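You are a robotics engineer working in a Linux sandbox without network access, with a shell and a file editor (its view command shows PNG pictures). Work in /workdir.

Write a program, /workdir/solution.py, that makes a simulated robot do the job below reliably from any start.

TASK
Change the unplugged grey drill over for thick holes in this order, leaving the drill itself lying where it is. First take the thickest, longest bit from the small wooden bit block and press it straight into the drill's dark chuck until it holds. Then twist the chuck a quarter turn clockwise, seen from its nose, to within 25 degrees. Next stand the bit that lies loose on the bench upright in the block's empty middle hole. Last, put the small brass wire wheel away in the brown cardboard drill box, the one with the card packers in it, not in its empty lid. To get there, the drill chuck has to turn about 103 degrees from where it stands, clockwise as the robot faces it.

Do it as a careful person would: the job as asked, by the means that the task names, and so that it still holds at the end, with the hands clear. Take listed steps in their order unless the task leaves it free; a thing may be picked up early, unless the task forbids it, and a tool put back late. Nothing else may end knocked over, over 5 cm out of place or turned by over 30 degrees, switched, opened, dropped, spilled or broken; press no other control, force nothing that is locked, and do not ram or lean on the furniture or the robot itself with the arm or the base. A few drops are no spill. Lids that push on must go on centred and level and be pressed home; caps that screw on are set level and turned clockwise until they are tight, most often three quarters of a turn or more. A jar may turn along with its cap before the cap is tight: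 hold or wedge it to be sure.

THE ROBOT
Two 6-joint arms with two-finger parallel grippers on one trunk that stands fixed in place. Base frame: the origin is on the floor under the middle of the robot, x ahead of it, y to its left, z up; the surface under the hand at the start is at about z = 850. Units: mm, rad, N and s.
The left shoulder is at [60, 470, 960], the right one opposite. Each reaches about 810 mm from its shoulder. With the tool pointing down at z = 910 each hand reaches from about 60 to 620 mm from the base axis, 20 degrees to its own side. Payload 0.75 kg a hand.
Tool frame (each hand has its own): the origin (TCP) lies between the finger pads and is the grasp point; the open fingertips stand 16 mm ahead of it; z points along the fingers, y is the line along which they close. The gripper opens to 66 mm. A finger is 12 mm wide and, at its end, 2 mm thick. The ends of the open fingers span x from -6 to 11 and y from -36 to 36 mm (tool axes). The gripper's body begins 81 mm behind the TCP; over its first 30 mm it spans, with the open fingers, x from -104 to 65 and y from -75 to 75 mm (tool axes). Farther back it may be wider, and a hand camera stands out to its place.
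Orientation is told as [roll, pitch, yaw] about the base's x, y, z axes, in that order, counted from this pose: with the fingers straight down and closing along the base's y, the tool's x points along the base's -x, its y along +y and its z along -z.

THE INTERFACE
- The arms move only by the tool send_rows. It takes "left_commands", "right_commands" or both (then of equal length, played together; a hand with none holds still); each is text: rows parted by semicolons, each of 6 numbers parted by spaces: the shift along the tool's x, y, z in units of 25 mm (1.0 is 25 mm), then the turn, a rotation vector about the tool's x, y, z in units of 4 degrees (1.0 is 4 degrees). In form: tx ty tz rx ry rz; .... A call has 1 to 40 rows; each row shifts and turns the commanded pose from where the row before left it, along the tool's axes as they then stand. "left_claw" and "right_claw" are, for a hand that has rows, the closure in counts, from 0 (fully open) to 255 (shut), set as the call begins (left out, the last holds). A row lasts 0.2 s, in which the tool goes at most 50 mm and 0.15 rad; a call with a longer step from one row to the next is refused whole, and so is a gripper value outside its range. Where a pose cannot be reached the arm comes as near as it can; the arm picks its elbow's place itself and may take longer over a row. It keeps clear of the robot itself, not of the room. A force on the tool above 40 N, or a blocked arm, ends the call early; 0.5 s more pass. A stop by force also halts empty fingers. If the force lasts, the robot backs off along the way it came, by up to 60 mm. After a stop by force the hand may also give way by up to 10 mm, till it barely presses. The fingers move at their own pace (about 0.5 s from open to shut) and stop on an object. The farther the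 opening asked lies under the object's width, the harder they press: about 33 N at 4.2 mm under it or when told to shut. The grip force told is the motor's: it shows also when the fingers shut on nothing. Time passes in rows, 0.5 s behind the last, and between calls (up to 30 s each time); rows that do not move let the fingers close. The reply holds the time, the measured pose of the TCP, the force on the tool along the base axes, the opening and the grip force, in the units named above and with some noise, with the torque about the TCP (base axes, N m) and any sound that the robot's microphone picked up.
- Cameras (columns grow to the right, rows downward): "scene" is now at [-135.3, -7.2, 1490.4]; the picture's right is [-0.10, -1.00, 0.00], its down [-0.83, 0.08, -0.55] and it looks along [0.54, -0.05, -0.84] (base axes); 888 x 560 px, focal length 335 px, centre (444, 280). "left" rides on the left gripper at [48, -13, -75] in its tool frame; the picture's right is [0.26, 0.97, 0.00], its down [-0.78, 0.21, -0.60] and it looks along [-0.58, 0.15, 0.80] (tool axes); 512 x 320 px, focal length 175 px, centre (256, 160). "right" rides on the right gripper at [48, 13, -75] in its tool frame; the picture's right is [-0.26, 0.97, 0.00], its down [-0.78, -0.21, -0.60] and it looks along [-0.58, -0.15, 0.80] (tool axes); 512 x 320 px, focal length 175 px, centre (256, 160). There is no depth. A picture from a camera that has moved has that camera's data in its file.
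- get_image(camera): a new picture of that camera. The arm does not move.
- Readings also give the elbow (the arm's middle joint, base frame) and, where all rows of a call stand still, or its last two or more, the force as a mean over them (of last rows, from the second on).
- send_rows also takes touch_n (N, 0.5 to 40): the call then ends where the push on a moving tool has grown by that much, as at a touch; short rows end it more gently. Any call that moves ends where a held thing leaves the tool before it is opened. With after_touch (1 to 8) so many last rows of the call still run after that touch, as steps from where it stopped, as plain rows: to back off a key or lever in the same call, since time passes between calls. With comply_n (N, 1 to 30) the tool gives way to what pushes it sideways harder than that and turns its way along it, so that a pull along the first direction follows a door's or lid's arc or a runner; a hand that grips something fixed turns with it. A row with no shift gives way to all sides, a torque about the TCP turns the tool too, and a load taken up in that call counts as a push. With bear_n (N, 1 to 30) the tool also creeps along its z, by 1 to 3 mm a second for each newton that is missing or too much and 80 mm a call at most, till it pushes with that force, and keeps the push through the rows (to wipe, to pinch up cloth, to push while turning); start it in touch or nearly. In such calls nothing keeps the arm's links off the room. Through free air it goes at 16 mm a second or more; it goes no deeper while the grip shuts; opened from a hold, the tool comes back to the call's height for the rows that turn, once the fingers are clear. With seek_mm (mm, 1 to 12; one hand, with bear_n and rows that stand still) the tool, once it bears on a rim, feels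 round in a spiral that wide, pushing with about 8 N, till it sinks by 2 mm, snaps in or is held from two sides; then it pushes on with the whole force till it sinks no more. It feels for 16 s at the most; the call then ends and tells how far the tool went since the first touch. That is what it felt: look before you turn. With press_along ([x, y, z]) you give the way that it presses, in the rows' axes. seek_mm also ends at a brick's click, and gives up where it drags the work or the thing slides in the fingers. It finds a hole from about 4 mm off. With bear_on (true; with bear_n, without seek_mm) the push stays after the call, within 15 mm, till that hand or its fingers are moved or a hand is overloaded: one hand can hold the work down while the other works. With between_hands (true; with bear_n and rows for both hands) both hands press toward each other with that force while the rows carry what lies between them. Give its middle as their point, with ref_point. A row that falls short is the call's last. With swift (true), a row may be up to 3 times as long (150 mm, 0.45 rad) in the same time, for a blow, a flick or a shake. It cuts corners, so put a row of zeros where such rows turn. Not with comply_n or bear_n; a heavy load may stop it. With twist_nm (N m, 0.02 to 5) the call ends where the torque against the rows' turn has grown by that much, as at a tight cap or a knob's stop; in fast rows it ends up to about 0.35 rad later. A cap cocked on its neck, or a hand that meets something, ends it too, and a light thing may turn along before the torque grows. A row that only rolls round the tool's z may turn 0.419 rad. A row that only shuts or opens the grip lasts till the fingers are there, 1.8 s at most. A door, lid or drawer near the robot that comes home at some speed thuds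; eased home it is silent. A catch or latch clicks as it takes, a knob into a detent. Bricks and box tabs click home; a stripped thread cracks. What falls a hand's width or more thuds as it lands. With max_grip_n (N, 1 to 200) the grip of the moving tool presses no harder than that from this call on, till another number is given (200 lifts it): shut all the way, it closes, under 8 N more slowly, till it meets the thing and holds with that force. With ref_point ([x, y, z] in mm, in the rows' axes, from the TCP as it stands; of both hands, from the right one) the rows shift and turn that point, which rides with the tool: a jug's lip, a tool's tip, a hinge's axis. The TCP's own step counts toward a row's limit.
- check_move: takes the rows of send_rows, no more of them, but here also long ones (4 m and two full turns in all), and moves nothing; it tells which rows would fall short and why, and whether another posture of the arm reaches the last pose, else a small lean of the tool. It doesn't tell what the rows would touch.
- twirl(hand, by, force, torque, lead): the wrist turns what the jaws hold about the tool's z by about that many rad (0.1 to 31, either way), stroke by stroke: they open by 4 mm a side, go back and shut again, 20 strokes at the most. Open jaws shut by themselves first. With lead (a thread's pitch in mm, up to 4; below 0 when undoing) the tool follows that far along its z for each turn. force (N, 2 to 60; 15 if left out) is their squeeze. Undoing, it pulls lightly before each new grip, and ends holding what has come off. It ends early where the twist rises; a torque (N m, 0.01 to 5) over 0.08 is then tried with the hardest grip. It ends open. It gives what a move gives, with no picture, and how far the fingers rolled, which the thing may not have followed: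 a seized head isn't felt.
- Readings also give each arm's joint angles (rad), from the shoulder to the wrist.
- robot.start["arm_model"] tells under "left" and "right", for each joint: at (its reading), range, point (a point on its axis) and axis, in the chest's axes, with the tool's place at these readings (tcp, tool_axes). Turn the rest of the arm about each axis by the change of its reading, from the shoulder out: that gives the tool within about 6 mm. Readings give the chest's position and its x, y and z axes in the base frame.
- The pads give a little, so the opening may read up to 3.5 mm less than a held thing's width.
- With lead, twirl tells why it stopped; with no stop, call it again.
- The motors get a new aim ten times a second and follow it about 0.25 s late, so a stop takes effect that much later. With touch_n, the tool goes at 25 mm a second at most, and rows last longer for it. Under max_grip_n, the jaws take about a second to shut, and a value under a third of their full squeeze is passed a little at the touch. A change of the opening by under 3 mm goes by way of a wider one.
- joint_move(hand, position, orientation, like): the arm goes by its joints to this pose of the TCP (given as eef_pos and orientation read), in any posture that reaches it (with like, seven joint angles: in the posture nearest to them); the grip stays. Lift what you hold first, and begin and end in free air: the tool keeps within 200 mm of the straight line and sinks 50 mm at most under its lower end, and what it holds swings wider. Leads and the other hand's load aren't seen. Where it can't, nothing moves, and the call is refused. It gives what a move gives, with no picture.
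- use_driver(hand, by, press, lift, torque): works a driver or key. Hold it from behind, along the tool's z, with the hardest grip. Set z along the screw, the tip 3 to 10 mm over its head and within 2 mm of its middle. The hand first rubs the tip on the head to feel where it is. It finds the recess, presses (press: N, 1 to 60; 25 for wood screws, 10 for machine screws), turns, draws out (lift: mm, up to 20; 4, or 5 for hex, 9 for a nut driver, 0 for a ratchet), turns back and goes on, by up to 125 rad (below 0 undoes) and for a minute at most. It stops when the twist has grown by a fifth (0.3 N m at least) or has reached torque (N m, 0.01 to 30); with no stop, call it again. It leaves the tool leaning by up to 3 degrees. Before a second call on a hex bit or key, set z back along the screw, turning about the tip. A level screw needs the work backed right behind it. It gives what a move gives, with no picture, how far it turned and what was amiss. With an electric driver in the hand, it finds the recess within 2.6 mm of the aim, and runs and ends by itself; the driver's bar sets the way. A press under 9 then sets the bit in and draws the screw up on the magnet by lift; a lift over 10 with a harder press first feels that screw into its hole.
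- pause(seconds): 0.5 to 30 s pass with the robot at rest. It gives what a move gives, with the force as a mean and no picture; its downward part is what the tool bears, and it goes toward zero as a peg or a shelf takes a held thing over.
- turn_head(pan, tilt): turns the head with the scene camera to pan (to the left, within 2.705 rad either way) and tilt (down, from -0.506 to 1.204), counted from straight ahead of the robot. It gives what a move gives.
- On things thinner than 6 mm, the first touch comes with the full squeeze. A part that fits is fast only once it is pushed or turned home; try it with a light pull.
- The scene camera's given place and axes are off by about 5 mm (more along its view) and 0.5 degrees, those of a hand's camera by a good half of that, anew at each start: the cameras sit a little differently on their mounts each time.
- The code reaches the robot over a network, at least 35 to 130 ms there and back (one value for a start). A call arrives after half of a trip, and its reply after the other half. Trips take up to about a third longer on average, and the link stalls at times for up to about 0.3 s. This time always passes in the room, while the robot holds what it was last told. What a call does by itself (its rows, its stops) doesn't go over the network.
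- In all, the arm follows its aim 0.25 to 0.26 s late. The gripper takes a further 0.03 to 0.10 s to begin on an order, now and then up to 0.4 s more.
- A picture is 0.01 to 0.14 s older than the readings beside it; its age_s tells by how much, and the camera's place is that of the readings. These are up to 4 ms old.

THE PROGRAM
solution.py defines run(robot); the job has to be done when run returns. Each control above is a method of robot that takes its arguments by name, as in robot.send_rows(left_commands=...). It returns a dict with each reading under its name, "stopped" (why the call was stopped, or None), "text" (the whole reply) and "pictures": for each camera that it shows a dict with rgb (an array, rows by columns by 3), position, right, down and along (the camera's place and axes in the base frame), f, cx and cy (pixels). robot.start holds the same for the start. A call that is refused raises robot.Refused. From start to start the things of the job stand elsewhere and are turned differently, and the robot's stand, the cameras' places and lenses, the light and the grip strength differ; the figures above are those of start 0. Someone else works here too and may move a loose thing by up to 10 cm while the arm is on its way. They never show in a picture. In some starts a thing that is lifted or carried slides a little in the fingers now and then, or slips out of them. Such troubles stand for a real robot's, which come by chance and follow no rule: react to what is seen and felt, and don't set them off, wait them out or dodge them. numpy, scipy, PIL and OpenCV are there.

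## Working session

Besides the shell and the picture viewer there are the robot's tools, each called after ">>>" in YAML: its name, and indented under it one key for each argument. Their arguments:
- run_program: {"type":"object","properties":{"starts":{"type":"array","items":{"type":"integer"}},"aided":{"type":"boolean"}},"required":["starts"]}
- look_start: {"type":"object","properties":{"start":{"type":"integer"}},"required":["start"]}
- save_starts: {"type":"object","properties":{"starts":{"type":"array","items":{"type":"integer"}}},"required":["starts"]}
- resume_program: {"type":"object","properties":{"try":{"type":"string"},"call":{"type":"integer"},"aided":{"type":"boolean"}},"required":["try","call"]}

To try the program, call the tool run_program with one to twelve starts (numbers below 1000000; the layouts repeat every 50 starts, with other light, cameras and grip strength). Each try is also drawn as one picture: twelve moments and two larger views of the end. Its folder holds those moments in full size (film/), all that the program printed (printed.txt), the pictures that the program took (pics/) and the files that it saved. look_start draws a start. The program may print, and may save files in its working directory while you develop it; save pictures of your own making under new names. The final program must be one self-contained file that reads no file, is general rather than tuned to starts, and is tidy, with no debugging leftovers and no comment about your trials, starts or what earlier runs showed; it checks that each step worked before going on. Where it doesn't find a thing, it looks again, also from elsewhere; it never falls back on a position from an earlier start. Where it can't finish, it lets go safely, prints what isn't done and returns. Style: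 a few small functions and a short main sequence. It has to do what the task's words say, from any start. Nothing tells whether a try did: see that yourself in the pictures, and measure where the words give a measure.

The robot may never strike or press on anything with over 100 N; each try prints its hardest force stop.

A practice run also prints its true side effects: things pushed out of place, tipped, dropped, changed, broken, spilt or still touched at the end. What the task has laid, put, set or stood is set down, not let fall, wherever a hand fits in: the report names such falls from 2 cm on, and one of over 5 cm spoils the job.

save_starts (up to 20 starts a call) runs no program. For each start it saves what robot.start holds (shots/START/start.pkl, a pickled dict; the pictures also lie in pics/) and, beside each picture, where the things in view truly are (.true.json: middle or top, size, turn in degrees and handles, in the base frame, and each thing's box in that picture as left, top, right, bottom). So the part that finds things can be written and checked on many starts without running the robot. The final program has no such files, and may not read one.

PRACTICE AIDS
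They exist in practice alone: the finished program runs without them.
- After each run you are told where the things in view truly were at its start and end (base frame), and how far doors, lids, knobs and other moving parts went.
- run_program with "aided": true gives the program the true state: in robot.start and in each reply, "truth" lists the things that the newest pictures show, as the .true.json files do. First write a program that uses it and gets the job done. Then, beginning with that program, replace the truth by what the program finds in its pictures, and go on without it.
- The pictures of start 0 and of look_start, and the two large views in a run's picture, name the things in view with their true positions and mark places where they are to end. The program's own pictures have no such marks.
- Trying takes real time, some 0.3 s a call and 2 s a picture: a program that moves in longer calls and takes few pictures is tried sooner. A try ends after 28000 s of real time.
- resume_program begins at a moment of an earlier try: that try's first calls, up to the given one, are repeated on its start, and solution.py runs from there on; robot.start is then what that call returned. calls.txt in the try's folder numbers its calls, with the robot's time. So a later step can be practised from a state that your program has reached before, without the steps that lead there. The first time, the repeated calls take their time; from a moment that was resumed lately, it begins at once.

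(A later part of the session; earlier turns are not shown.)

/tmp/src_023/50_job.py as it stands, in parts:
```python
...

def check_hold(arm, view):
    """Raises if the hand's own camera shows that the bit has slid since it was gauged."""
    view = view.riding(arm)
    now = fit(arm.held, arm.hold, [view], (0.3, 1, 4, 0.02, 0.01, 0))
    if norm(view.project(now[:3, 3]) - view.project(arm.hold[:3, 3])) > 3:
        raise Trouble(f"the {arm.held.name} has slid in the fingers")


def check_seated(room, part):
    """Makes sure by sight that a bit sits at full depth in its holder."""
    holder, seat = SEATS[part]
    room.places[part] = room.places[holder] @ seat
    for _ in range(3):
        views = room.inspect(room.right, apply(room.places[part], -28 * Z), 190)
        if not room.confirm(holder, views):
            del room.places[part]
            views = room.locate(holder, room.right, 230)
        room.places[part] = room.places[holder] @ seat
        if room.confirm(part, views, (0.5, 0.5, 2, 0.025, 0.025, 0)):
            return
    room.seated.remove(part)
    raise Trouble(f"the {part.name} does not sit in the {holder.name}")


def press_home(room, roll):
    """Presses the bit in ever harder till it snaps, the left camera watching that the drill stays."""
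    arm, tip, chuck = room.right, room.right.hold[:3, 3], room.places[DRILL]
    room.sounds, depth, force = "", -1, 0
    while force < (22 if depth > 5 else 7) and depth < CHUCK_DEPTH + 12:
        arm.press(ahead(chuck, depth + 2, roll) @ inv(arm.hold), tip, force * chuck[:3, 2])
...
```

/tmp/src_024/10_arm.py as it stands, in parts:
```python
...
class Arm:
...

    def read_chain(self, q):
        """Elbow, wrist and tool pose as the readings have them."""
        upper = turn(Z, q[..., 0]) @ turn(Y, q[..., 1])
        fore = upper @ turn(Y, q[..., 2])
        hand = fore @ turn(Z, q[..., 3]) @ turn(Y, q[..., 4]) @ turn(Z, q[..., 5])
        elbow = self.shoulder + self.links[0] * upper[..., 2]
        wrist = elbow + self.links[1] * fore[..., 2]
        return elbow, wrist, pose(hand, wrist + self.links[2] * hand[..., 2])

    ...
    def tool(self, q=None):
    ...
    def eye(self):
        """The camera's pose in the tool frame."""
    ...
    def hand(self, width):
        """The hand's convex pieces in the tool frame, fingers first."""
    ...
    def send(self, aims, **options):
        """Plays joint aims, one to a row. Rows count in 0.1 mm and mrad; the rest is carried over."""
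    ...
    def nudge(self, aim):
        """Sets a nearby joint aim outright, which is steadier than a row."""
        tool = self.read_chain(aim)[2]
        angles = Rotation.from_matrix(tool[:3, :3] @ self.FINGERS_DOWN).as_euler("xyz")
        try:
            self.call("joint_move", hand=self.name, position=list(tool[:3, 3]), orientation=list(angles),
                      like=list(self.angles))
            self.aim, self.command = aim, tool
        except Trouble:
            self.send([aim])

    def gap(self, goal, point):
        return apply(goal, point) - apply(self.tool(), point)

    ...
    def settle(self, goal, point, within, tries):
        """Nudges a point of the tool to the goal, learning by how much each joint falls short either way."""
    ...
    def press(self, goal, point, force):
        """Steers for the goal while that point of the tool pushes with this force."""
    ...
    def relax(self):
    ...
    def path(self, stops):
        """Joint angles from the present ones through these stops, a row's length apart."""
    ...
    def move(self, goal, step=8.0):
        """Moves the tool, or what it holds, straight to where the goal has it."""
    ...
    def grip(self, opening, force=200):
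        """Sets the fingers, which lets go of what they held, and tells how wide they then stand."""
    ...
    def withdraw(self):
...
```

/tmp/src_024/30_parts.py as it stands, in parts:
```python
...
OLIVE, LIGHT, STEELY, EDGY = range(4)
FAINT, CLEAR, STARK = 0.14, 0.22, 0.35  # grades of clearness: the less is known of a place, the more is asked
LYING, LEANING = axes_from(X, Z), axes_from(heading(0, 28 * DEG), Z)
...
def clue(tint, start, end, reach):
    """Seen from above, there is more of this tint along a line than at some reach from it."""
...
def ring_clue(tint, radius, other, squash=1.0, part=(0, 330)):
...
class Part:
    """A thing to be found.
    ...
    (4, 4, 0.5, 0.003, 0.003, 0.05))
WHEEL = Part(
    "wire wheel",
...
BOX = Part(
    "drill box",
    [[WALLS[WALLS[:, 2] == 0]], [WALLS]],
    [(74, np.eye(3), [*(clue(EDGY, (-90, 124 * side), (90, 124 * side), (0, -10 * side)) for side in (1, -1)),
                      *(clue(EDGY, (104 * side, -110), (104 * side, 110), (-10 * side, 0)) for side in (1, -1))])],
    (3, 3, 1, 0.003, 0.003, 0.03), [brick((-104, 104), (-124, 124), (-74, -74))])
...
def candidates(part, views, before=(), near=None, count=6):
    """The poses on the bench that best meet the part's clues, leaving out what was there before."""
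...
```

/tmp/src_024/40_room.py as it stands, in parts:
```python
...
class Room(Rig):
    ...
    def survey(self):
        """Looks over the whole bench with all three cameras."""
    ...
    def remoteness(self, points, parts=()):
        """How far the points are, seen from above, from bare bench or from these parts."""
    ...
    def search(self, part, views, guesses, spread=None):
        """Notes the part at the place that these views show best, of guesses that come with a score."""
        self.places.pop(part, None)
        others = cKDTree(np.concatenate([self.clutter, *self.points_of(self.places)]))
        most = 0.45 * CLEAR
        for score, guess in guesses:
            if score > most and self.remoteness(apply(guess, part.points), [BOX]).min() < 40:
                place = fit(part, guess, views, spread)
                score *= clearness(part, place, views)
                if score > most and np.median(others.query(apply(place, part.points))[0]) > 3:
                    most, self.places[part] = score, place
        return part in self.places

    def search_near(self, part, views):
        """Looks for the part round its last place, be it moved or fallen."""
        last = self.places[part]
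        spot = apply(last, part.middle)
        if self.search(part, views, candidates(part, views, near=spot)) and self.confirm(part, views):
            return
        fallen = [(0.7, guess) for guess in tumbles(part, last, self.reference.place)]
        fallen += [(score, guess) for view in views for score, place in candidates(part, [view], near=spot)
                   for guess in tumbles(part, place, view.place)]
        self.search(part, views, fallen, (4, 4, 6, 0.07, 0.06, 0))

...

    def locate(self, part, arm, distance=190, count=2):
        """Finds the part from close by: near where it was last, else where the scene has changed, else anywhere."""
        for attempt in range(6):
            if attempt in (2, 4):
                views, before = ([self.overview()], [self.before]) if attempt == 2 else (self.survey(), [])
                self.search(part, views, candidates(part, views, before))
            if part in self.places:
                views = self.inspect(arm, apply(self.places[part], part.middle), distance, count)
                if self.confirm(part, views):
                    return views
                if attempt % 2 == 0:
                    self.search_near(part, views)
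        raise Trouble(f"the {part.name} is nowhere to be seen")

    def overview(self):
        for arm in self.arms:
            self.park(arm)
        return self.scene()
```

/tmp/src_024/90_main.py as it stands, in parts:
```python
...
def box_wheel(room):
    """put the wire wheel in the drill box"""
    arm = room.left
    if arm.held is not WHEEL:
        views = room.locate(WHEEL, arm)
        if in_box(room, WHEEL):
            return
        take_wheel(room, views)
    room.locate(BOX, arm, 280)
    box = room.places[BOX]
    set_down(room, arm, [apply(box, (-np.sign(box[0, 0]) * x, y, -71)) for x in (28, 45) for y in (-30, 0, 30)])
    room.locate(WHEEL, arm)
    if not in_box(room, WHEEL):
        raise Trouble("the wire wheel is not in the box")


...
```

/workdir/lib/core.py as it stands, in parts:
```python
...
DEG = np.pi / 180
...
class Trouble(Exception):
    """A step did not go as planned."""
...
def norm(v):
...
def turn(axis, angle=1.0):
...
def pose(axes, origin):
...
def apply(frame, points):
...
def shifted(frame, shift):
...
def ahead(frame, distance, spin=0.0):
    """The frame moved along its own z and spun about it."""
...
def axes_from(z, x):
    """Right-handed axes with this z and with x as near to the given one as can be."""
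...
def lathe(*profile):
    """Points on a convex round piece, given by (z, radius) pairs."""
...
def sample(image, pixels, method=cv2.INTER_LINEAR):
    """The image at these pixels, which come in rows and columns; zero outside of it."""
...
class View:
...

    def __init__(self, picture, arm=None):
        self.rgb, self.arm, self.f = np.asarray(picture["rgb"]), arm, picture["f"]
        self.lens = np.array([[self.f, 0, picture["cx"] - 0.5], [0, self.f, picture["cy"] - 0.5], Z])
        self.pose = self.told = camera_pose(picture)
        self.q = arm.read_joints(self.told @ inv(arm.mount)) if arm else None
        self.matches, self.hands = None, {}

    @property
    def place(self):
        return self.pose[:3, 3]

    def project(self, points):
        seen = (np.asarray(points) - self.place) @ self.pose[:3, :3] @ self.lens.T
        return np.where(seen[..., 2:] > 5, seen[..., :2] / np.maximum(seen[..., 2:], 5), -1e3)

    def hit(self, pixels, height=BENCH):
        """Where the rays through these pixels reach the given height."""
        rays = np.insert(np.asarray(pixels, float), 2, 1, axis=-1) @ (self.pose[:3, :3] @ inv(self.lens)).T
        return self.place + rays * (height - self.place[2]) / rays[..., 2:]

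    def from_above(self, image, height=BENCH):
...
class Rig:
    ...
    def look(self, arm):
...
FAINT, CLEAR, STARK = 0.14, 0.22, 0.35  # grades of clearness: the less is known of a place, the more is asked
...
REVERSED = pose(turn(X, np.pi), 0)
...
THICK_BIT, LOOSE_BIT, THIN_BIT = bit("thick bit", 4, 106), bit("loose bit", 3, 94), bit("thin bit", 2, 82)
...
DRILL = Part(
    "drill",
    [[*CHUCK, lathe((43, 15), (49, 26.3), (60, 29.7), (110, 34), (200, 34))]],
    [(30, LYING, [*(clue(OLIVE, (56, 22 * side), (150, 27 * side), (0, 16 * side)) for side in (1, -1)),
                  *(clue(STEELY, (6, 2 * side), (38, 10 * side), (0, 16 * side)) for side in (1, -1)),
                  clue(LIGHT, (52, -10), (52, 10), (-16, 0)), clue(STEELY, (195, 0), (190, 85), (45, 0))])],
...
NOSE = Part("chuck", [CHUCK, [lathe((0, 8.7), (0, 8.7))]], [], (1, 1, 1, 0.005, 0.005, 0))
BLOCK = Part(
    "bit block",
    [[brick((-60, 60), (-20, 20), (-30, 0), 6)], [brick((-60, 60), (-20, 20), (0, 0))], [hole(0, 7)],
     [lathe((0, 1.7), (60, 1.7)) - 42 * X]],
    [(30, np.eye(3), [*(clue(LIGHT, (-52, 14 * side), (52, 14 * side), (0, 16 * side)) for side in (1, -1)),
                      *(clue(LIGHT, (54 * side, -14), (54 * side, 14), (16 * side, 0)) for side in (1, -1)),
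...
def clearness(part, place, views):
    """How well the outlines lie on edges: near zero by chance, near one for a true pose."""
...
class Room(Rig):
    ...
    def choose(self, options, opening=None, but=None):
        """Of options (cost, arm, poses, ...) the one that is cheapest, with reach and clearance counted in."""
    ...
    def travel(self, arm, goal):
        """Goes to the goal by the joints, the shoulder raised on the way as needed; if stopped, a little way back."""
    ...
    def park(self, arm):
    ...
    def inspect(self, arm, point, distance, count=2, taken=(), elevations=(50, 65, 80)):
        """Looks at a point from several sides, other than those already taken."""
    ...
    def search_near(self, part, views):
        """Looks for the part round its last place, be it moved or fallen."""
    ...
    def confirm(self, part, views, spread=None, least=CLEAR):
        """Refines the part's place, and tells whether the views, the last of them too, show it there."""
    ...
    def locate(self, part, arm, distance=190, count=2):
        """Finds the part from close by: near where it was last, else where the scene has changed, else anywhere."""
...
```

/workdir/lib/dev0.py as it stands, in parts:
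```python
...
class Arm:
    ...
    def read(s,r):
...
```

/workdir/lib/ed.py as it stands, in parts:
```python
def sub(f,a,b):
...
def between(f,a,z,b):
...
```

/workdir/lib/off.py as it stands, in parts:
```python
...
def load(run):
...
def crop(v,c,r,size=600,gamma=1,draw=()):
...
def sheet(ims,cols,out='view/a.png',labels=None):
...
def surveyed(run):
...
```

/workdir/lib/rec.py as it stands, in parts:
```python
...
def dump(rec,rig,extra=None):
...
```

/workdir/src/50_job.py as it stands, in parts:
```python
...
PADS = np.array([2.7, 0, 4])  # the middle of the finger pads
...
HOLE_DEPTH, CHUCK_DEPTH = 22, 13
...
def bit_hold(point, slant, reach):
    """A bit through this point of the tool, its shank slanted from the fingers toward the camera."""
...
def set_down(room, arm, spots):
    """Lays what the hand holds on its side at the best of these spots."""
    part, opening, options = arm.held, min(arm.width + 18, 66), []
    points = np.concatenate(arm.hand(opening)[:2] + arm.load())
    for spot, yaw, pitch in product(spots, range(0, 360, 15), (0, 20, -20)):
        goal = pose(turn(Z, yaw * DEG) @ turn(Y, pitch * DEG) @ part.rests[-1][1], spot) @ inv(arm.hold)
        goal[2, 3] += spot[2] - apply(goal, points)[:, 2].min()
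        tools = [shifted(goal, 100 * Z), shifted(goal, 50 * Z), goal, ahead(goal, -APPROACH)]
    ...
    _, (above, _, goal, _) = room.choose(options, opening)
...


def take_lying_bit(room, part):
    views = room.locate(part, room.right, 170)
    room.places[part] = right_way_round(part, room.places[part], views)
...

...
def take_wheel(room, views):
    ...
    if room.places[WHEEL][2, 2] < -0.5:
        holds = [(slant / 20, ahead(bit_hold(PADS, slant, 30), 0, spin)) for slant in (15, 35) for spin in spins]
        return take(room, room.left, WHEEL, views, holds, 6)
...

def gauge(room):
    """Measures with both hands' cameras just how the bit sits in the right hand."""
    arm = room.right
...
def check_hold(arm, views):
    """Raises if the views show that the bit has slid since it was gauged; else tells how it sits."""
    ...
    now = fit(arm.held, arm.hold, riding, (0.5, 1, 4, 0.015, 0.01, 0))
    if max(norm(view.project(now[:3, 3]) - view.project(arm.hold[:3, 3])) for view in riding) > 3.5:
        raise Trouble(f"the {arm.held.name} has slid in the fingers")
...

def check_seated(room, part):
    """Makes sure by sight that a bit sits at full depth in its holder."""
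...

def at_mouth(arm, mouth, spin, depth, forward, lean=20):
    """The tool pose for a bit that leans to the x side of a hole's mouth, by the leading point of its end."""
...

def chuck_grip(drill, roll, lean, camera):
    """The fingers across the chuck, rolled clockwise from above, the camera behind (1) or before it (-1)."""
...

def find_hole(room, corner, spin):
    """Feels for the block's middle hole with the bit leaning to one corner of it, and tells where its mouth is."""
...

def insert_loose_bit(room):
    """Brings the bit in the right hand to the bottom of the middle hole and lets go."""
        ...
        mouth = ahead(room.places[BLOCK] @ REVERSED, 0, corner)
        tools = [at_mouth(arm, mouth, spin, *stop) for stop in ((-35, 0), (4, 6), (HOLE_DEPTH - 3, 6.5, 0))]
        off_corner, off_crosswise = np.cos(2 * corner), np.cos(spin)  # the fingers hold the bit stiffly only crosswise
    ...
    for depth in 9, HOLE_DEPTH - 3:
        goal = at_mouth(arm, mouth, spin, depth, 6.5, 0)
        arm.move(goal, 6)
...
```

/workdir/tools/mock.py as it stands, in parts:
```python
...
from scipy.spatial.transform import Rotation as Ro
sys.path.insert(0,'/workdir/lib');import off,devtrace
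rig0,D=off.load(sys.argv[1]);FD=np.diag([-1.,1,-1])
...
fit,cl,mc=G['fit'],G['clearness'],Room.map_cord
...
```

```bash
cd /workdir && cat > /tmp/e.py <<'E'
import sys;sys.path.insert(0,'/workdir/lib')
from ed import *
f='src/50_job.py'
between(f,'def gauge(room):','def check_seated','''def gauge(room, count):
    """Measures with both hands' cameras just how the bit sits in the right hand."""
    arm = room.right
    arm.relax()
    views, shank = [room.look(arm)], arm.tool() @ arm.hold
    axis, point = shank[:3, 2], shank[:3, 3]
    sight = axes_from(axis, views[0].place - point)[:, 0]
    views += room.inspect(room.left, point, 145, count, 2 * [sight, -sight] + 3 * [axis, -axis], (25, 40, 55))
    riding = [view.riding(arm) for view in views]
    for spread in (5, 2, 8, 0.04, 0.1, 0), (1, 1, 2, 0.02, 0.02, 0):
        arm.hold = fit(arm.held, arm.hold, riding, spread)
    if clearness(arm.held, arm.hold, riding) < CLEAR:
        raise Trouble(f"the {arm.held.name} is not to be made out in the hand")


''')
between(f,'def at_mouth(','def chuck_grip','''def at_mouth(arm, mouth, spin, depth, forward=4, lean=0, aside=0):
    """The tool pose for a bit that leans to the x side of a hole's mouth, by the leading point of its end."""
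    leading = mouth @ pose(turn(Y, -lean * DEG), (forward, aside, depth))
    return leading @ pose(turn(Z, spin), -arm.held.radius * X) @ inv(arm.hold)


def sight_mouth(room, slide=0):
    """Measures chuck and bit with both hands' cameras, and tells where the bit's end is in the chuck's axes."""
    arm = room.right
    views = [room.look(arm), room.look(room.left)]
    if not room.confirm(DRILL, views, (1.5, 4, 4, 0.02, 0.01, 0)):
        raise Trouble("the drill is no longer where it was")
    room.places[DRILL] = fit(NOSE, room.places[DRILL], views)
    arm.hold = fit(arm.held, arm.hold, [view.riding(arm) for view in views], (2, 1, slide, 0.015, 0.04, 0))
    return apply(inv(room.places[DRILL]) @ arm.tool(), arm.tip)


def find_mouth(room, roll):
    """Sets the edge of the leaning bit lightly into the chuck's mouth and draws it up till its end slips in."""
    arm, aside = room.right, 0
    for _ in range(6):
        sight_mouth(room, slide=4)
        chuck = room.places[DRILL]
        arm.move(at_mouth(arm, chuck, roll, -4, 2.5, 9, aside), 4)
        arm.settle(at_mouth(arm, chuck, roll, -1.5, 2.5, 9, aside), arm.tip, 0.5, 8)
        for forward, sway in (2.5, 0), (4, 0), (5.5, 1), (5.5, -1), (4.5, 0):
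            arm.press(at_mouth(arm, chuck, roll, 3, forward, 9, aside + sway), arm.tip, forward / 6 * chuck[:3, 2])
        _, miss, depth = sight_mouth(room)
        if depth > 2.2:
            return depth
        aside = np.clip(aside - miss / 2, -1.5, 1.5)
        arm.move(shifted(arm.tool(), -8 * chuck[:3, 2]), 2)
    raise Trouble("the thick bit does not find the chuck's mouth")


def press_home(room, roll, depth):
    """Straightens the bit and presses it in, ever harder till it snaps, unless the drill gives way."""
    arm, start = room.right, room.places[DRILL]
    lean, force = 9, 1
    while "snap" not in room.sounds:
        chuck, lean = room.places[DRILL], max(lean - 3, 0)
        if force > 20 or not 1.5 < depth < CHUCK_DEPTH + 5 or (inv(start) @ chuck)[2, 3] > 6:
            raise Trouble("the thick bit does not go home in the chuck")
        arm.press(at_mouth(arm, chuck, roll, depth + 2, lean=lean), arm.tip, force * chuck[:3, 2])
        before, depth = depth, sight_mouth(room)[2]
        force += 1 if depth < before + 0.7 and not lean else 0.2


def insert_thick_bit(room):
    """Brings the bit in the right hand home in the chuck and lets go."""
    arm = room.right
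    room.locate(DRILL, room.left, 240)
    room.park(room.left)
    stops = (-20, 6, 9), (3, 5, 9), (CHUCK_DEPTH,)
    _, way, roll = room.choose([((roll - 0.5) ** 2, arm, [at_mouth(arm, room.places[DRILL], roll, *stop) for stop in stops], roll)
                                for roll in np.arange(0, 50, 5) * DEG])
    room.travel(arm, way[0])
    gauge(room, 1)
    room.sounds = ""
    press_home(room, roll, find_mouth(room, roll))
    room.seated.add(THICK_BIT)
    arm.grip(28)
    room.park(room.left)
    arm.withdraw()


''')
between(f,'def find_hole(','def insert_loose_bit','''def check_hold(arm, view):
    """Raises if the view shows that the bit has slid since it was gauged."""
    riding = view.riding(arm)
    now = fit(arm.held, arm.hold, [riding], (0.5, 1, 4, 0.015, 0.01, 0))
    if norm(riding.project(now[:3, 3]) - riding.project(arm.tip)) > 3.5:
        raise Trouble(f"the {arm.held.name} has slid in the fingers")


def find_hole(room, corner, spin):
    """Dips the edge of the leaning bit into the middle hole and draws it to a corner; tells where the mouth is."""
    arm = room.right
    for aside in 0, 1.2, -1.2:
        mouth = ahead(REVERSED, 0, corner) @ pose(np.eye(3), aside * Y)
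        arm.move(at_mouth(arm, room.places[BLOCK] @ mouth, spin, -9, 1.5, 20))
        arm.settle(at_mouth(arm, room.places[BLOCK] @ mouth, spin, -6, 1.5, 20), arm.tip, 1.5, 4)
        view = room.look(arm)
        check_hold(arm, view)
        if not room.confirm(BLOCK, [view], (1.5, 1.5, 0.1, 0.001, 0.001, 0.02)):
            raise Trouble("the block is no longer where it was")
        mouth = room.places[BLOCK] @ mouth
        arm.settle(at_mouth(arm, mouth, spin, -2, 1.5, 20), arm.tip, 0.6, 10)
        for depth, forward in (1.8, 1.5), (2.2, 3), (2.6, 5), (3, 6.5), (4.5, 6.5):
            arm.settle(at_mouth(arm, mouth, spin, depth, forward, 20), arm.tip, 0.8, 2)
        if arm.gap(at_mouth(arm, mouth, spin, 3, 6.5, 20), arm.tip)[2] > 0:
            return mouth
    raise Trouble("the loose bit does not find the hole")


''')
sub(f,"    gauge(room)\n","    gauge(room, 2)\n")
sub(f,"((-35, 0), (4, 6), (HOLE_DEPTH - 3, 6.5, 0))","((-35, 0, 20), (4, 6, 20), (HOLE_DEPTH - 3, 6.5))")
sub(f,"depth, 6.5, 0)","depth, 6.5)")
s=open('/workdir/'+f).read().replace('arm.hold[:3, 3]','arm.tip');open('/workdir/'+f,'w').write(s)
f='src/10_arm.py'
sub(f,'''    def read_chain(self, q):''','''    @property
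    def tip(self):
        """The end of the held bit's shank, in the tool frame."""
        return self.hold[:3, 3]

    def read_chain(self, q):''')
sub(f,'''            self.send([aim])
''','''            self.send([aim])
        if self.held and self.width < 2:
            raise Trouble(f"the {self.held.name} has slipped out of the fingers")
''')
E
python3 /tmp/e.py; tools/build.sh exp/e11.py; timeout 500 python3 tools/mock.py 025_start28; grep -E "press|choose|Error|File|END|Trying" /tmp/mock/out.txt | cut -c1-150 | tail -22
```

```text
[  75    94 cpu  26 v37] choose insert_thick_bit right clear [ 6  8 23 31 31 14 92 77  3] q [ 1.36  0.76  1.44 -1.02  1.1  -0.77] 0.26
[  89   109 cpu  27 v41] press right [ 0. -0.  0.] at [351.4 -60.3 872.7] gap [-0.7  1.2  0. ] F [0, 0, 0] thick [ 416 -315  911] -132.0 0
[  90   110 cpu  27 v41] press right [ 1. -0.  0.] at [351.6 -59.8 874.3] gap [-1.   0.8 -0.1] F [0, 0, 0] thick [ 416 -315  911] -132.0 0
[  91   111 cpu  27 v41] press right [ 1. -0.  0.] at [351.5 -61.2 876.3] gap [-1.5  1.2 -0.6] F [0, 0, 0] thick [ 416 -315  911] -132.0 0
[  92   111 cpu  27 v41] press right [ 1. -0.  0.] at [351.9 -59.2 876. ] gap [-1.1  1.2 -0.3] F [0, 0, 0] thick [ 416 -315  911] -132.0 0
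[  93   112 cpu  27 v41] press right [ 1. -0.  0.] at [351.8 -59.7 875.1] gap [-1.3  0.7 -0.4] F [0, 0, 0] thick [ 416 -315  911] -132.0 0
[  98   114 cpu  27 v43] press right [ 1. -0.  0.] at [355.5 -60.4 875.6] gap [-2.1  0.2 -1.1] F [0, 0, 0] thick [ 416 -315  911] -132.0 0
[ 103   115 cpu  27 v45] press right [ 1. -0.  0.] at [359.5 -61.7 876.9] gap [-2.4  0.1 -2. ] F [0, 0, 0] thick [ 416 -315  911] -132.0 0
[ 108   117 cpu  27 v47] press right [ 1. -0.  0.] at [364.  -63.8 877.3] gap [-2.8  0.7 -1.9] F [0, 0, 0] thick [ 416 -315  911] -132.0 0
[ 113   119 cpu  27 v49] press right [ 1. -1.  0.] at [368.6 -66.7 876.7] gap [-2.8  1.7 -0.8] F [0, 0, 0] thick [ 416 -315  911] -132.0 0
Trying to press the thick bit into the chuck: the thick bit does not go home in the chuck
[ 128   141 cpu  27 v53] choose insert_thick_bit right clear [ 6  9 20 31 24 15 88 74  3] q [ 1.36  0.74  1.5  -1.1   1.04 -0.65] 0.35
[ 142   154 cpu  28 v57] press right [ 0. -0.  0.] at [351.3 -60.3 872.5] gap [-0.6  1.2  0.2] F [0, 0, 0] thick [ 416 -315  911] -132.0 0
[ 143   154 cpu  28 v57] press right [ 1. -0.  0.] at [351.5 -59.8 874.3] gap [-1.   0.8 -0.1] F [0, 0, 0] thick [ 416 -315  911] -132.0 0
[ 144   155 cpu  28 v57] press right [ 1. -0.  0.] at [351.6 -61.2 876.3] gap [-1.5  1.3 -0.6] F [0, 0, 0] thick [ 416 -315  911] -132.0 0
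[ 145   156 cpu  28 v57] press right [ 1. -0.  0.] at [351.9 -59.2 876. ] gap [-1.1  1.2 -0.3] F [0, 0, 0] thick [ 416 -315  911] -132.0 0
[ 146   156 cpu  28 v57] press right [ 1. -0.  0.] at [351.8 -59.8 875.1] gap [-1.2  0.7 -0.4] F [0, 0, 0] thick [ 416 -315  911] -132.0 0
[ 151   158 cpu  28 v59] press right [ 1. -0.  0.] at [355.6 -60.5 875.7] gap [-2.2  0.3 -1.2] F [0, 0, 0] thick [ 416 -315  911] -132.0 0
[ 156   160 cpu  28 v61] press right [ 1. -0.  0.] at [359.6 -61.7 876.9] gap [-2.4  0.2 -2. ] F [0, 0, 0] thick [ 416 -315  911] -132.0 0
[ 170   176 cpu  29 v66] choose plan_stroke right clear [ 7  6 24 23 40 37 40 99] q [ 1.2   0.48  1.69 -1.03  0.77  2.36] [-20  30  -1] 0.81
[ 180   196 cpu  30 v67] choose plan_stroke right clear [ 7  6 24 23 40 37 40 99] q [ 1.2   0.48  1.69 -1.03  0.77  2.36] [-20  30  -1] 0.81
[ 197   220 cpu  31 v71] END real 24 s rss 374
```

```bash
cd /workdir && cat > tools/wheelset.py <<'E'
"""lists views in which the wheel lies tumbled"""
import sys,glob;sys.path.insert(0,'/workdir/lib')
from off import *
out=[]
for p in sorted(glob.glob('runs/02[0-3]_*/log.pkl')):
    run=p.split('/')[1];R,D=load(run);k=-1;groups={};T=None
    for n,kw,r in D['log']:
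        for t in r.get('truth') or []:
            if t['name']=='wire wheel':T=t
        if n=='get_image':
            k+=1
            if k>=len(R.views) or T is None:continue
            v=R.views[k];c=np.array(T['centre']);u=v.project(c)
            if T['tilt']>30 and c[2]<885 and v.arm and norm(v.place-c)<330 and sample(v.free,u[None,None])[0,0]>0 and 15<u[0]<497 and 15<u[1]<305 and v.hands[R.left][1]>55:
                groups.setdefault((*(c//6*6).astype(int)[:2],T['tilt']//20*20),[]).append((k,T))
    for g,l in groups.items():
        print(run,l[-1][1]['centre'],l[-1][1]['tilt'],[k for k,_ in l]);out.append((run,l[-1][1],[k for k,_ in l]))
pickle.dump(out,open('/tmp/wheelset.pkl','wb'))
E
python3 tools/wheelset.py
```

```text
020_start0 [594.0, 196.0, 868.0] 60 [73, 74]
020_start2 [595.0, 241.0, 867.0] 60 [60, 61]
021_start4 [668.0, 261.0, 868.0] 60 [52, 53, 54, 55]
022_start0 [604.0, 239.0, 868.0] 60 [61, 62, 63, 64]
022_start7 [555.0, 339.0, 867.0] 60 [68, 69, 70, 71]
023_start19 [606.0, 293.0, 868.0] 60 [67, 68]
023_start2 [250.0, 88.0, 874.0] 180 [60, 61, 62, 63, 65, 66, 67, 68, 69, 70, 71, 72, 73, 74, 75, 76, 77, 78, 79, 80, 81, 83, 84, 85, 91, 92, 100]
023_start5 [556.0, 329.0, 868.0] 60 [58, 59]
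023_start6 [604.0, 293.0, 868.0] 60 [55, 56]
```

```bash
cd /workdir && sed -i 's/v.hands\[R.left\]\[1\]>55/not 44<v.hands[R.left][1]<51/' tools/wheelset.py && python3 tools/wheelset.py | grep -E "start10|start3 " ; cat > /tmp/v.py <<'E'
import sys;sys.path.insert(0,'/workdir/lib')
from off import *
ims=[];L=[]
for run,T,ks in pickle.load(open('/tmp/wheelset.pkl','rb')):
    R,D=load(run)
    for k in ks[:2]: ims.append(crop(R.views[k],T['centre'],60,260,.7));L.append(f'{run} {k}')
sheet(ims,6,labels=L)
E
python3 /tmp/v.py
```

```text
022_start10 [466.0, 44.0, 874.0] 180 [64, 65, 66, 67, 72]
022_start3 [456.0, 411.0, 874.0] 180 [45, 49, 50, 51]
```

View /workdir/view/a.png

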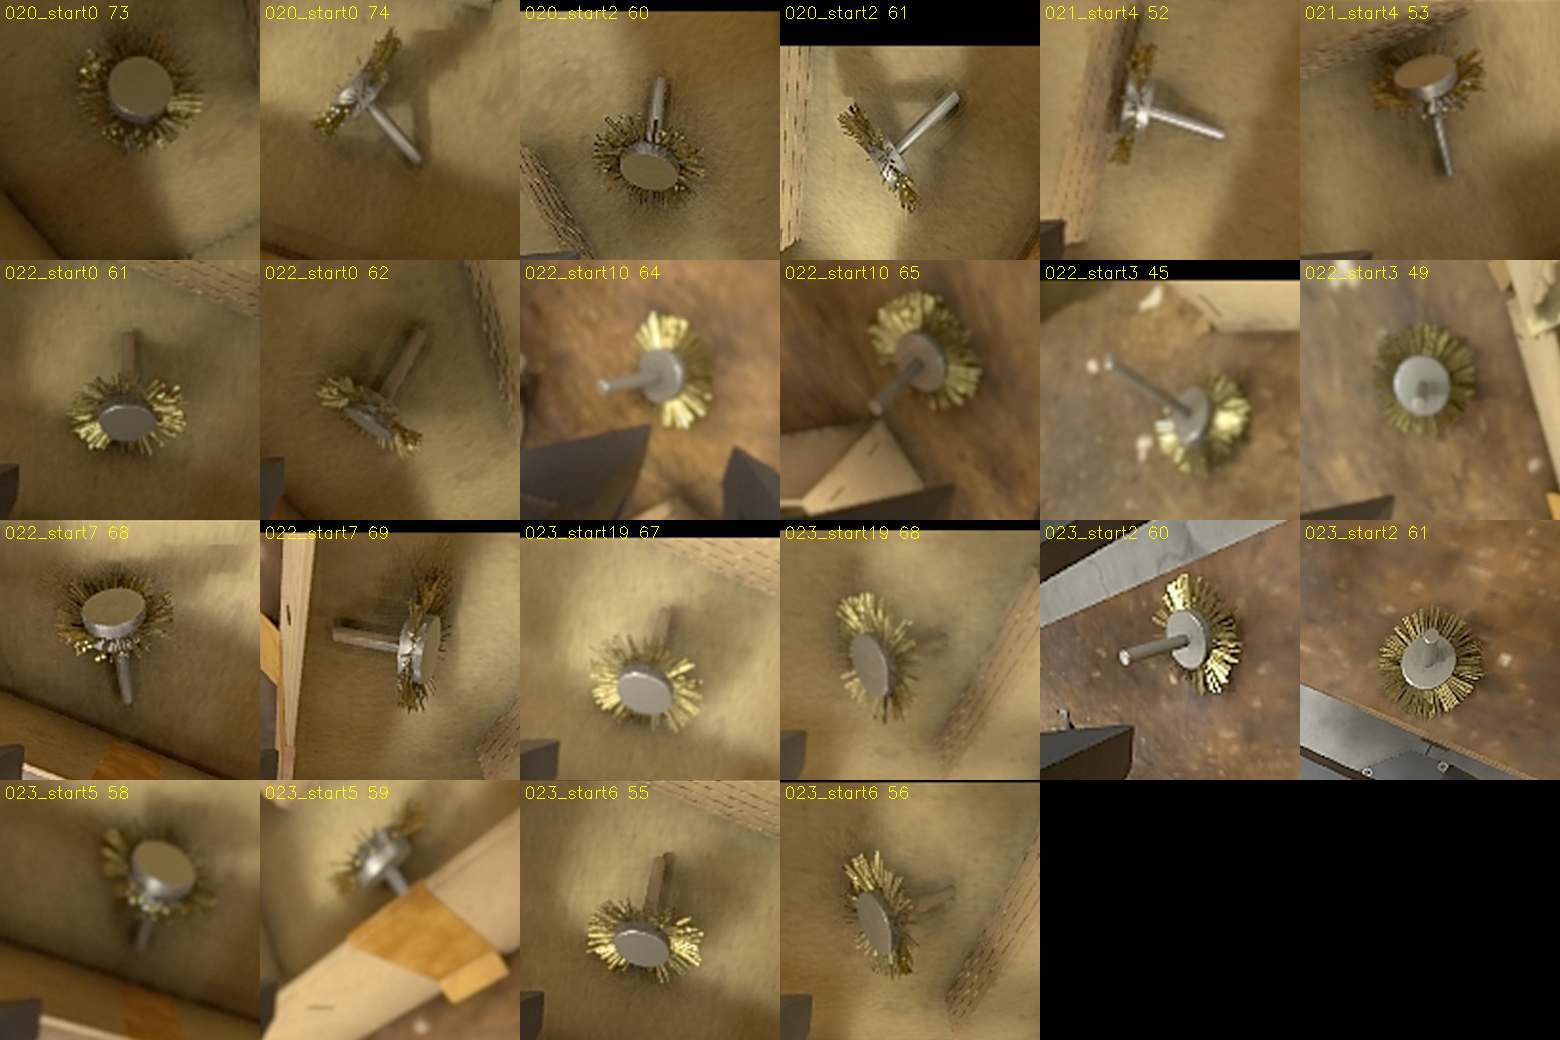

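```bash
cd /workdir && cat > /tmp/e.py <<'E'
import sys;sys.path.insert(0,'/workdir/lib')
from ed import *
f='src/30_parts.py'
between(f,'WHEEL = Part(','WALLS =','''BRISTLES = [ring_clue(OLIVE, 19, 32, part=(0, 165)), ring_clue(OLIVE, 19, 32, part=(180, 345)),
            ring_clue(OLIVE, 19, 5), ring_clue(STEELY, 7, 32)]
WHEEL = Part(
    "wire wheel",
    [[lathe((3, 13.2), (3, 13.2))], [lathe((3, 13.3), (-4, 13.3)), lathe((-4, 3), (-44, 3))]],
    [(44, np.eye(3), BRISTLES), (5, REVERSED[:3, :3], BRISTLES),
     (23, LEANING, [*(clue(OLIVE, (-4, 16 * side), (4, 20 * side), (0, 15 * side)) for side in (1, -1)),
                    *(clue(STEELY, (-22, 0), (-38, 0), (0, 12 * side)) for side in (1, -1)),
                    ring_clue(OLIVE, 19, 60, squash=0.47)])],
    (3, 3, 2, 0.04, 0.02, 0), [lathe((-2, 24), (2, 24))])
''')
f='src/50_job.py'
sub(f,'''"""Lays what the hand holds on its side at the best of these spots."""''','''"""Lays down what the hand holds at the best of these spots."""''')
sub(f,"for spot, yaw, pitch in product(spots, range(0, 360, 15), (0, 20, -20)):","for spot, yaw, pitch, (_, axes, _) in product(spots, range(0, 360, 15), (0, 20, -20), part.rests[-2:]):")
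sub(f,"@ part.rests[-1][1], spot)","@ axes, spot)")
E
python3 /tmp/e.py; tools/build.sh exp/e11.py; cat > tools/wheeltest.py <<'E'
import sys,time;sys.path.insert(0,'/workdir/lib')
from off import *
for run,T,ks in pickle.load(open('/tmp/wheelset.pkl','rb')):
    R,D=surveyed(run);c=np.array(T['centre'])
    for pair in [ks[i:i+2] for i in range(0,min(len(ks)-1,8),2)]:
        V=[R.views[k] for k in pair];R.places[WHEEL]=pose(np.eye(3),(c[0]+40,c[1]-40,894));t=time.time()
        C=candidates(WHEEL,V,near=c+(40,-40,0))[:2]
        R.search_near(WHEEL,V);P=R.places.get(WHEEL)
        if P is not None:P=fit(WHEEL,P,V)
        print(run,pair,T['tilt'],[(round(float(s),2),(apply(p,WHEEL.middle)-c).round().astype(int).tolist(),round(float(p[2,2]),1)) for s,p in C],'->',None if P is None else ((apply(P,WHEEL.middle)-c).round().tolist(),int(np.degrees(np.arccos(P[2,2]))),round(float(clearness(WHEEL,P,V)),2)),'%.0fs'%(time.time()-t))
E
timeout 550 python3 tools/wheeltest.py
```

```text
020_start0 [73, 74] 60 [(0.72, [159, -198, -5], 0.5), (0.67, [-63, -134, -5], 0.5)] -> ([184.0, -216.0, -9.0], 60, 0.42) 11s
020_start2 [60, 61] 60 [(0.6, [173, 137, -4], 0.5), (0.57, [198, -90, -4], 0.5)] -> ([187.0, 62.0, 9.0], 60, 0.6) 12s
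021_start4 [52, 53] 60 [(0.7, [179, -5, -5], 0.5), (0.69, [168, 100, -5], 0.5)] -> ([-94.0, -185.0, 1.0], 59, 0.33) 11s
021_start4 [54, 55] 60 [(0.84, [120, -209, -5], 0.5), (0.65, [163, -211, -5], 0.5)] -> ([122.0, -204.0, -0.0], 62, 0.22) 1s
022_start0 [61, 62] 60 [(0.79, [210, -140, -5], 0.5), (0.73, [211, -140, -5], 0.5)] -> ([4.0, 3.0, -1.0], 58, 0.38) 8s
022_start0 [63, 64] 60 [(0.78, [212, -139, -5], 0.5), (0.75, [211, -137, -5], 0.5)] -> ([4.0, 3.0, -1.0], 58, 0.61) 10s
022_start10 [64, 65] 180 [(0.9, [0, -8, 2], -1.0), (0.9, [0, -8, 2], -1.0)] -> ([-1.0, -6.0, 6.0], 179, 0.38) 1s
022_start10 [66, 67] 180 [(0.94, [-2, -6, 2], -1.0), (0.94, [-2, -6, 2], -1.0)] -> ([-2.0, -7.0, 7.0], 178, 0.48) 1s
022_start3 [45, 49] 180 [(0.93, [-4, 0, 2], -1.0), (0.93, [-4, 0, 2], -1.0)] -> ([-4.0, 2.0, 12.0], 179, 0.48) 1s
022_start3 [50, 51] 180 [(0.92, [-4, 2, 2], -1.0), (0.92, [-4, 2, 2], -1.0)] -> ([-4.0, 1.0, 12.0], 179, 0.38) 1s
022_start7 [68, 69] 60 [(0.59, [73, 54, -4], 0.5), (0.57, [-6, 16, -4], 0.5)] -> ([-10.0, -0.0, -3.0], 65, 0.3) 13s
022_start7 [70, 71] 60 [(0.62, [-47, -76, -4], 0.5), (0.5, [225, -57, -4], 0.5)] -> ([-69.0, -72.0, -4.0], 62, 0.67) 14s
023_start19 [67, 68] 60 [(0.64, [213, 89, -5], 0.5), (0.5, [-16, -6, 8], -1.0)] -> ([-0.0, -2.0, -2.0], 57, 0.36) 9s
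023_start2 [60, 61] 180 [(0.9, [-2, -4, 2], -1.0), (0.9, [-2, -4, 2], -1.0)] -> ([-2.0, -0.0, 7.0], 177, 0.64) 1s
023_start2 [62, 63] 180 [(0.91, [0, 0, 2], -1.0), (0.91, [0, 0, 2], -1.0)] -> ([-2.0, -1.0, 12.0], 177, 0.73) 1s
023_start2 [65, 66] 180 [(0.91, [-2, 0, 2], -1.0), (0.91, [-2, 0, 2], -1.0)] -> ([-2.0, -0.0, 12.0], 179, 0.55) 1s
023_start2 [67, 68] 180 [(0.88, [-4, 0, 2], -1.0), (0.88, [-4, 0, 2], -1.0)] -> ([-2.0, -0.0, 5.0], 178, 0.68) 1s
023_start5 [58, 59] 60 [(0.55, [-14, -227, -5], 0.5), (0.52, [-11, -144, -5], 0.5)] -> ([4.0, -9.0, -1.0], 61, 0.25) 14s
023_start6 [55, 56] 60 [(0.58, [207, 96, -5], 0.5), (0.5, [216, 26, -5], 0.5)] -> ([2.0, 1.0, -1.0], 59, 0.46) 11s
```

```bash
cd /workdir && cat > /tmp/e.py <<'E'
import sys;sys.path.insert(0,'/workdir/lib')
from ed import *
f='src/40_room.py'
sub(f,'''            if score > most and self.remoteness(apply(guess, part.points), [BOX]).min() < 40:
''','''            points = apply(guess, part.points)
            shown = sum(sample(view.free, view.project(points[None])).mean() for view in views)
            if score > most and shown > 0.8 * len(views[:2]) and self.remoteness(points, [BOX]).min() < 40:
''')
between(f,'    def locate(','    def overview','''    def locate(self, part, arm, distance=190, count=2):
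        """Finds the part from close by: near where it was last, else where the scene has changed, else anywhere."""
        for attempt in range(6):
            if attempt in (2, 4):
                views, before = ([self.overview()], [self.before]) if attempt == 2 else (self.survey(), [])
                self.search(part, views, candidates(part, views, before))
            if part in self.places:
                views = self.inspect(arm, apply(self.places[part], part.middle), distance, count)
                if self.confirm(part, views, least=CLEAR if attempt > 3 or part in (DRILL, BLOCK, BOX) else STARK):
                    return views
                if attempt % 2 == 0:
                    self.search_near(part, views)
        raise Trouble(f"the {part.name} is nowhere to be seen")

''')
sub(f,"near=spot)) and self.confirm(part, views):","near=spot)) and self.confirm(part, views, least=STARK):")
sub('src/30_parts.py','0.14, 0.22, 0.35','0.14, 0.22, 0.33')
sub('src/50_job.py','bit_hold(PADS, slant, 30)','bit_hold(PADS, slant, 22)')
E
python3 /tmp/e.py; tools/build.sh exp/e11.py; timeout 550 python3 tools/wheeltest.py | grep " 60 \[" | sed 's/\[(0.*->//'
```

```text
020_start0 [73, 74] 60  ([57.0, -105.0, -2.0], 65, 0.26) 7s
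020_start2 [60, 61] 60  ([-3.0, -1.0, -0.0], 61, 0.51) 6s
021_start4 [52, 53] 60  ([-10.0, -4.0, 4.0], 62, 0.27) 4s
021_start4 [54, 55] 60  None 3s
022_start0 [61, 62] 60  ([4.0, 3.0, -1.0], 58, 0.38) 7s
022_start0 [63, 64] 60  ([4.0, 3.0, -1.0], 58, 0.61) 7s
022_start7 [68, 69] 60  ([-10.0, -0.0, -3.0], 65, 0.3) 9s
022_start7 [70, 71] 60  ([-5.0, 2.0, -0.0], 59, 0.58) 10s
023_start19 [67, 68] 60  ([-0.0, -2.0, -2.0], 57, 0.36) 8s
023_start5 [58, 59] 60  ([4.0, -9.0, -1.0], 61, 0.25) 8s
023_start6 [55, 56] 60  ([2.0, 1.0, -1.0], 59, 0.46) 10s
```

```bash
cd /workdir && cat > /tmp/e.py <<'E'
import sys;sys.path.insert(0,'/workdir/lib')
from ed import *
f='src/40_room.py'
sub(f,"shown > 0.8 *","shown > 0.7 *")
sub(f,"def locate(self, part, arm, distance=190, count=2):","def locate(self, part, arm, distance=190, count=2, least=CLEAR):")
sub(f,"least=CLEAR if attempt > 3 or part in (DRILL, BLOCK, BOX) else STARK)","least=least if attempt < 4 else CLEAR)")
sub('src/50_job.py',"room.locate(part, room.right, 170)","room.locate(part, room.right, 170, least=STARK)")
sub('src/90_main.py',"views = room.locate(WHEEL, arm)","views = room.locate(WHEEL, arm, least=STARK)")
sub('src/90_main.py',"times=6","times=8")
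E
python3 /tmp/e.py; tools/build.sh exp/e10.py; timeout 500 python3 tools/mock.py 025_start28; grep -E "DONE|done|Error|File|END|Trying" /tmp/mock/out.txt | cut -c1-150 | tail -22; free -m; nproc
```

```text
Trying to press the thick bit into the chuck: the thick bit does not go home in the chuck
[ 169   176 cpu  28 v65] DONE chuck_thick_bit thick [ 416 -315  911] -132.0 0 drill [374 -73 877] 12.8  medium [ 316 -280  853] -90.0 90 drill [ 444 -
[ 196   220 cpu  30 v70] DONE twist_chuck thick [ 416 -315  911] -132.0 0 drill [374 -73 877] 12.8  medium [ 316 -280  853] -90.0 90 drill [ 444 -284 
[ 251   305 cpu  34 v82] DONE stand_loose_bit thick [ 416 -315  911] -132.0 0 drill [374 -73 877] 12.8  medium [ 316 -280  853] -90.0 90 drill [ 444 -
[ 283   350 cpu  36 v90] DONE box_wheel thick [ 416 -315  911] -132.0 0 drill [374 -73 877] 12.8  medium [ 316 -280  853] -90.0 90 drill [ 444 -284  8
The job is done.
[ 287   356 cpu  36 v92] END real 30 s rss 373
               total        used        free      shared  buff/cache   available
Mem:            3984         338        2987          13         890        3646
Swap:              0           0           0
2
```

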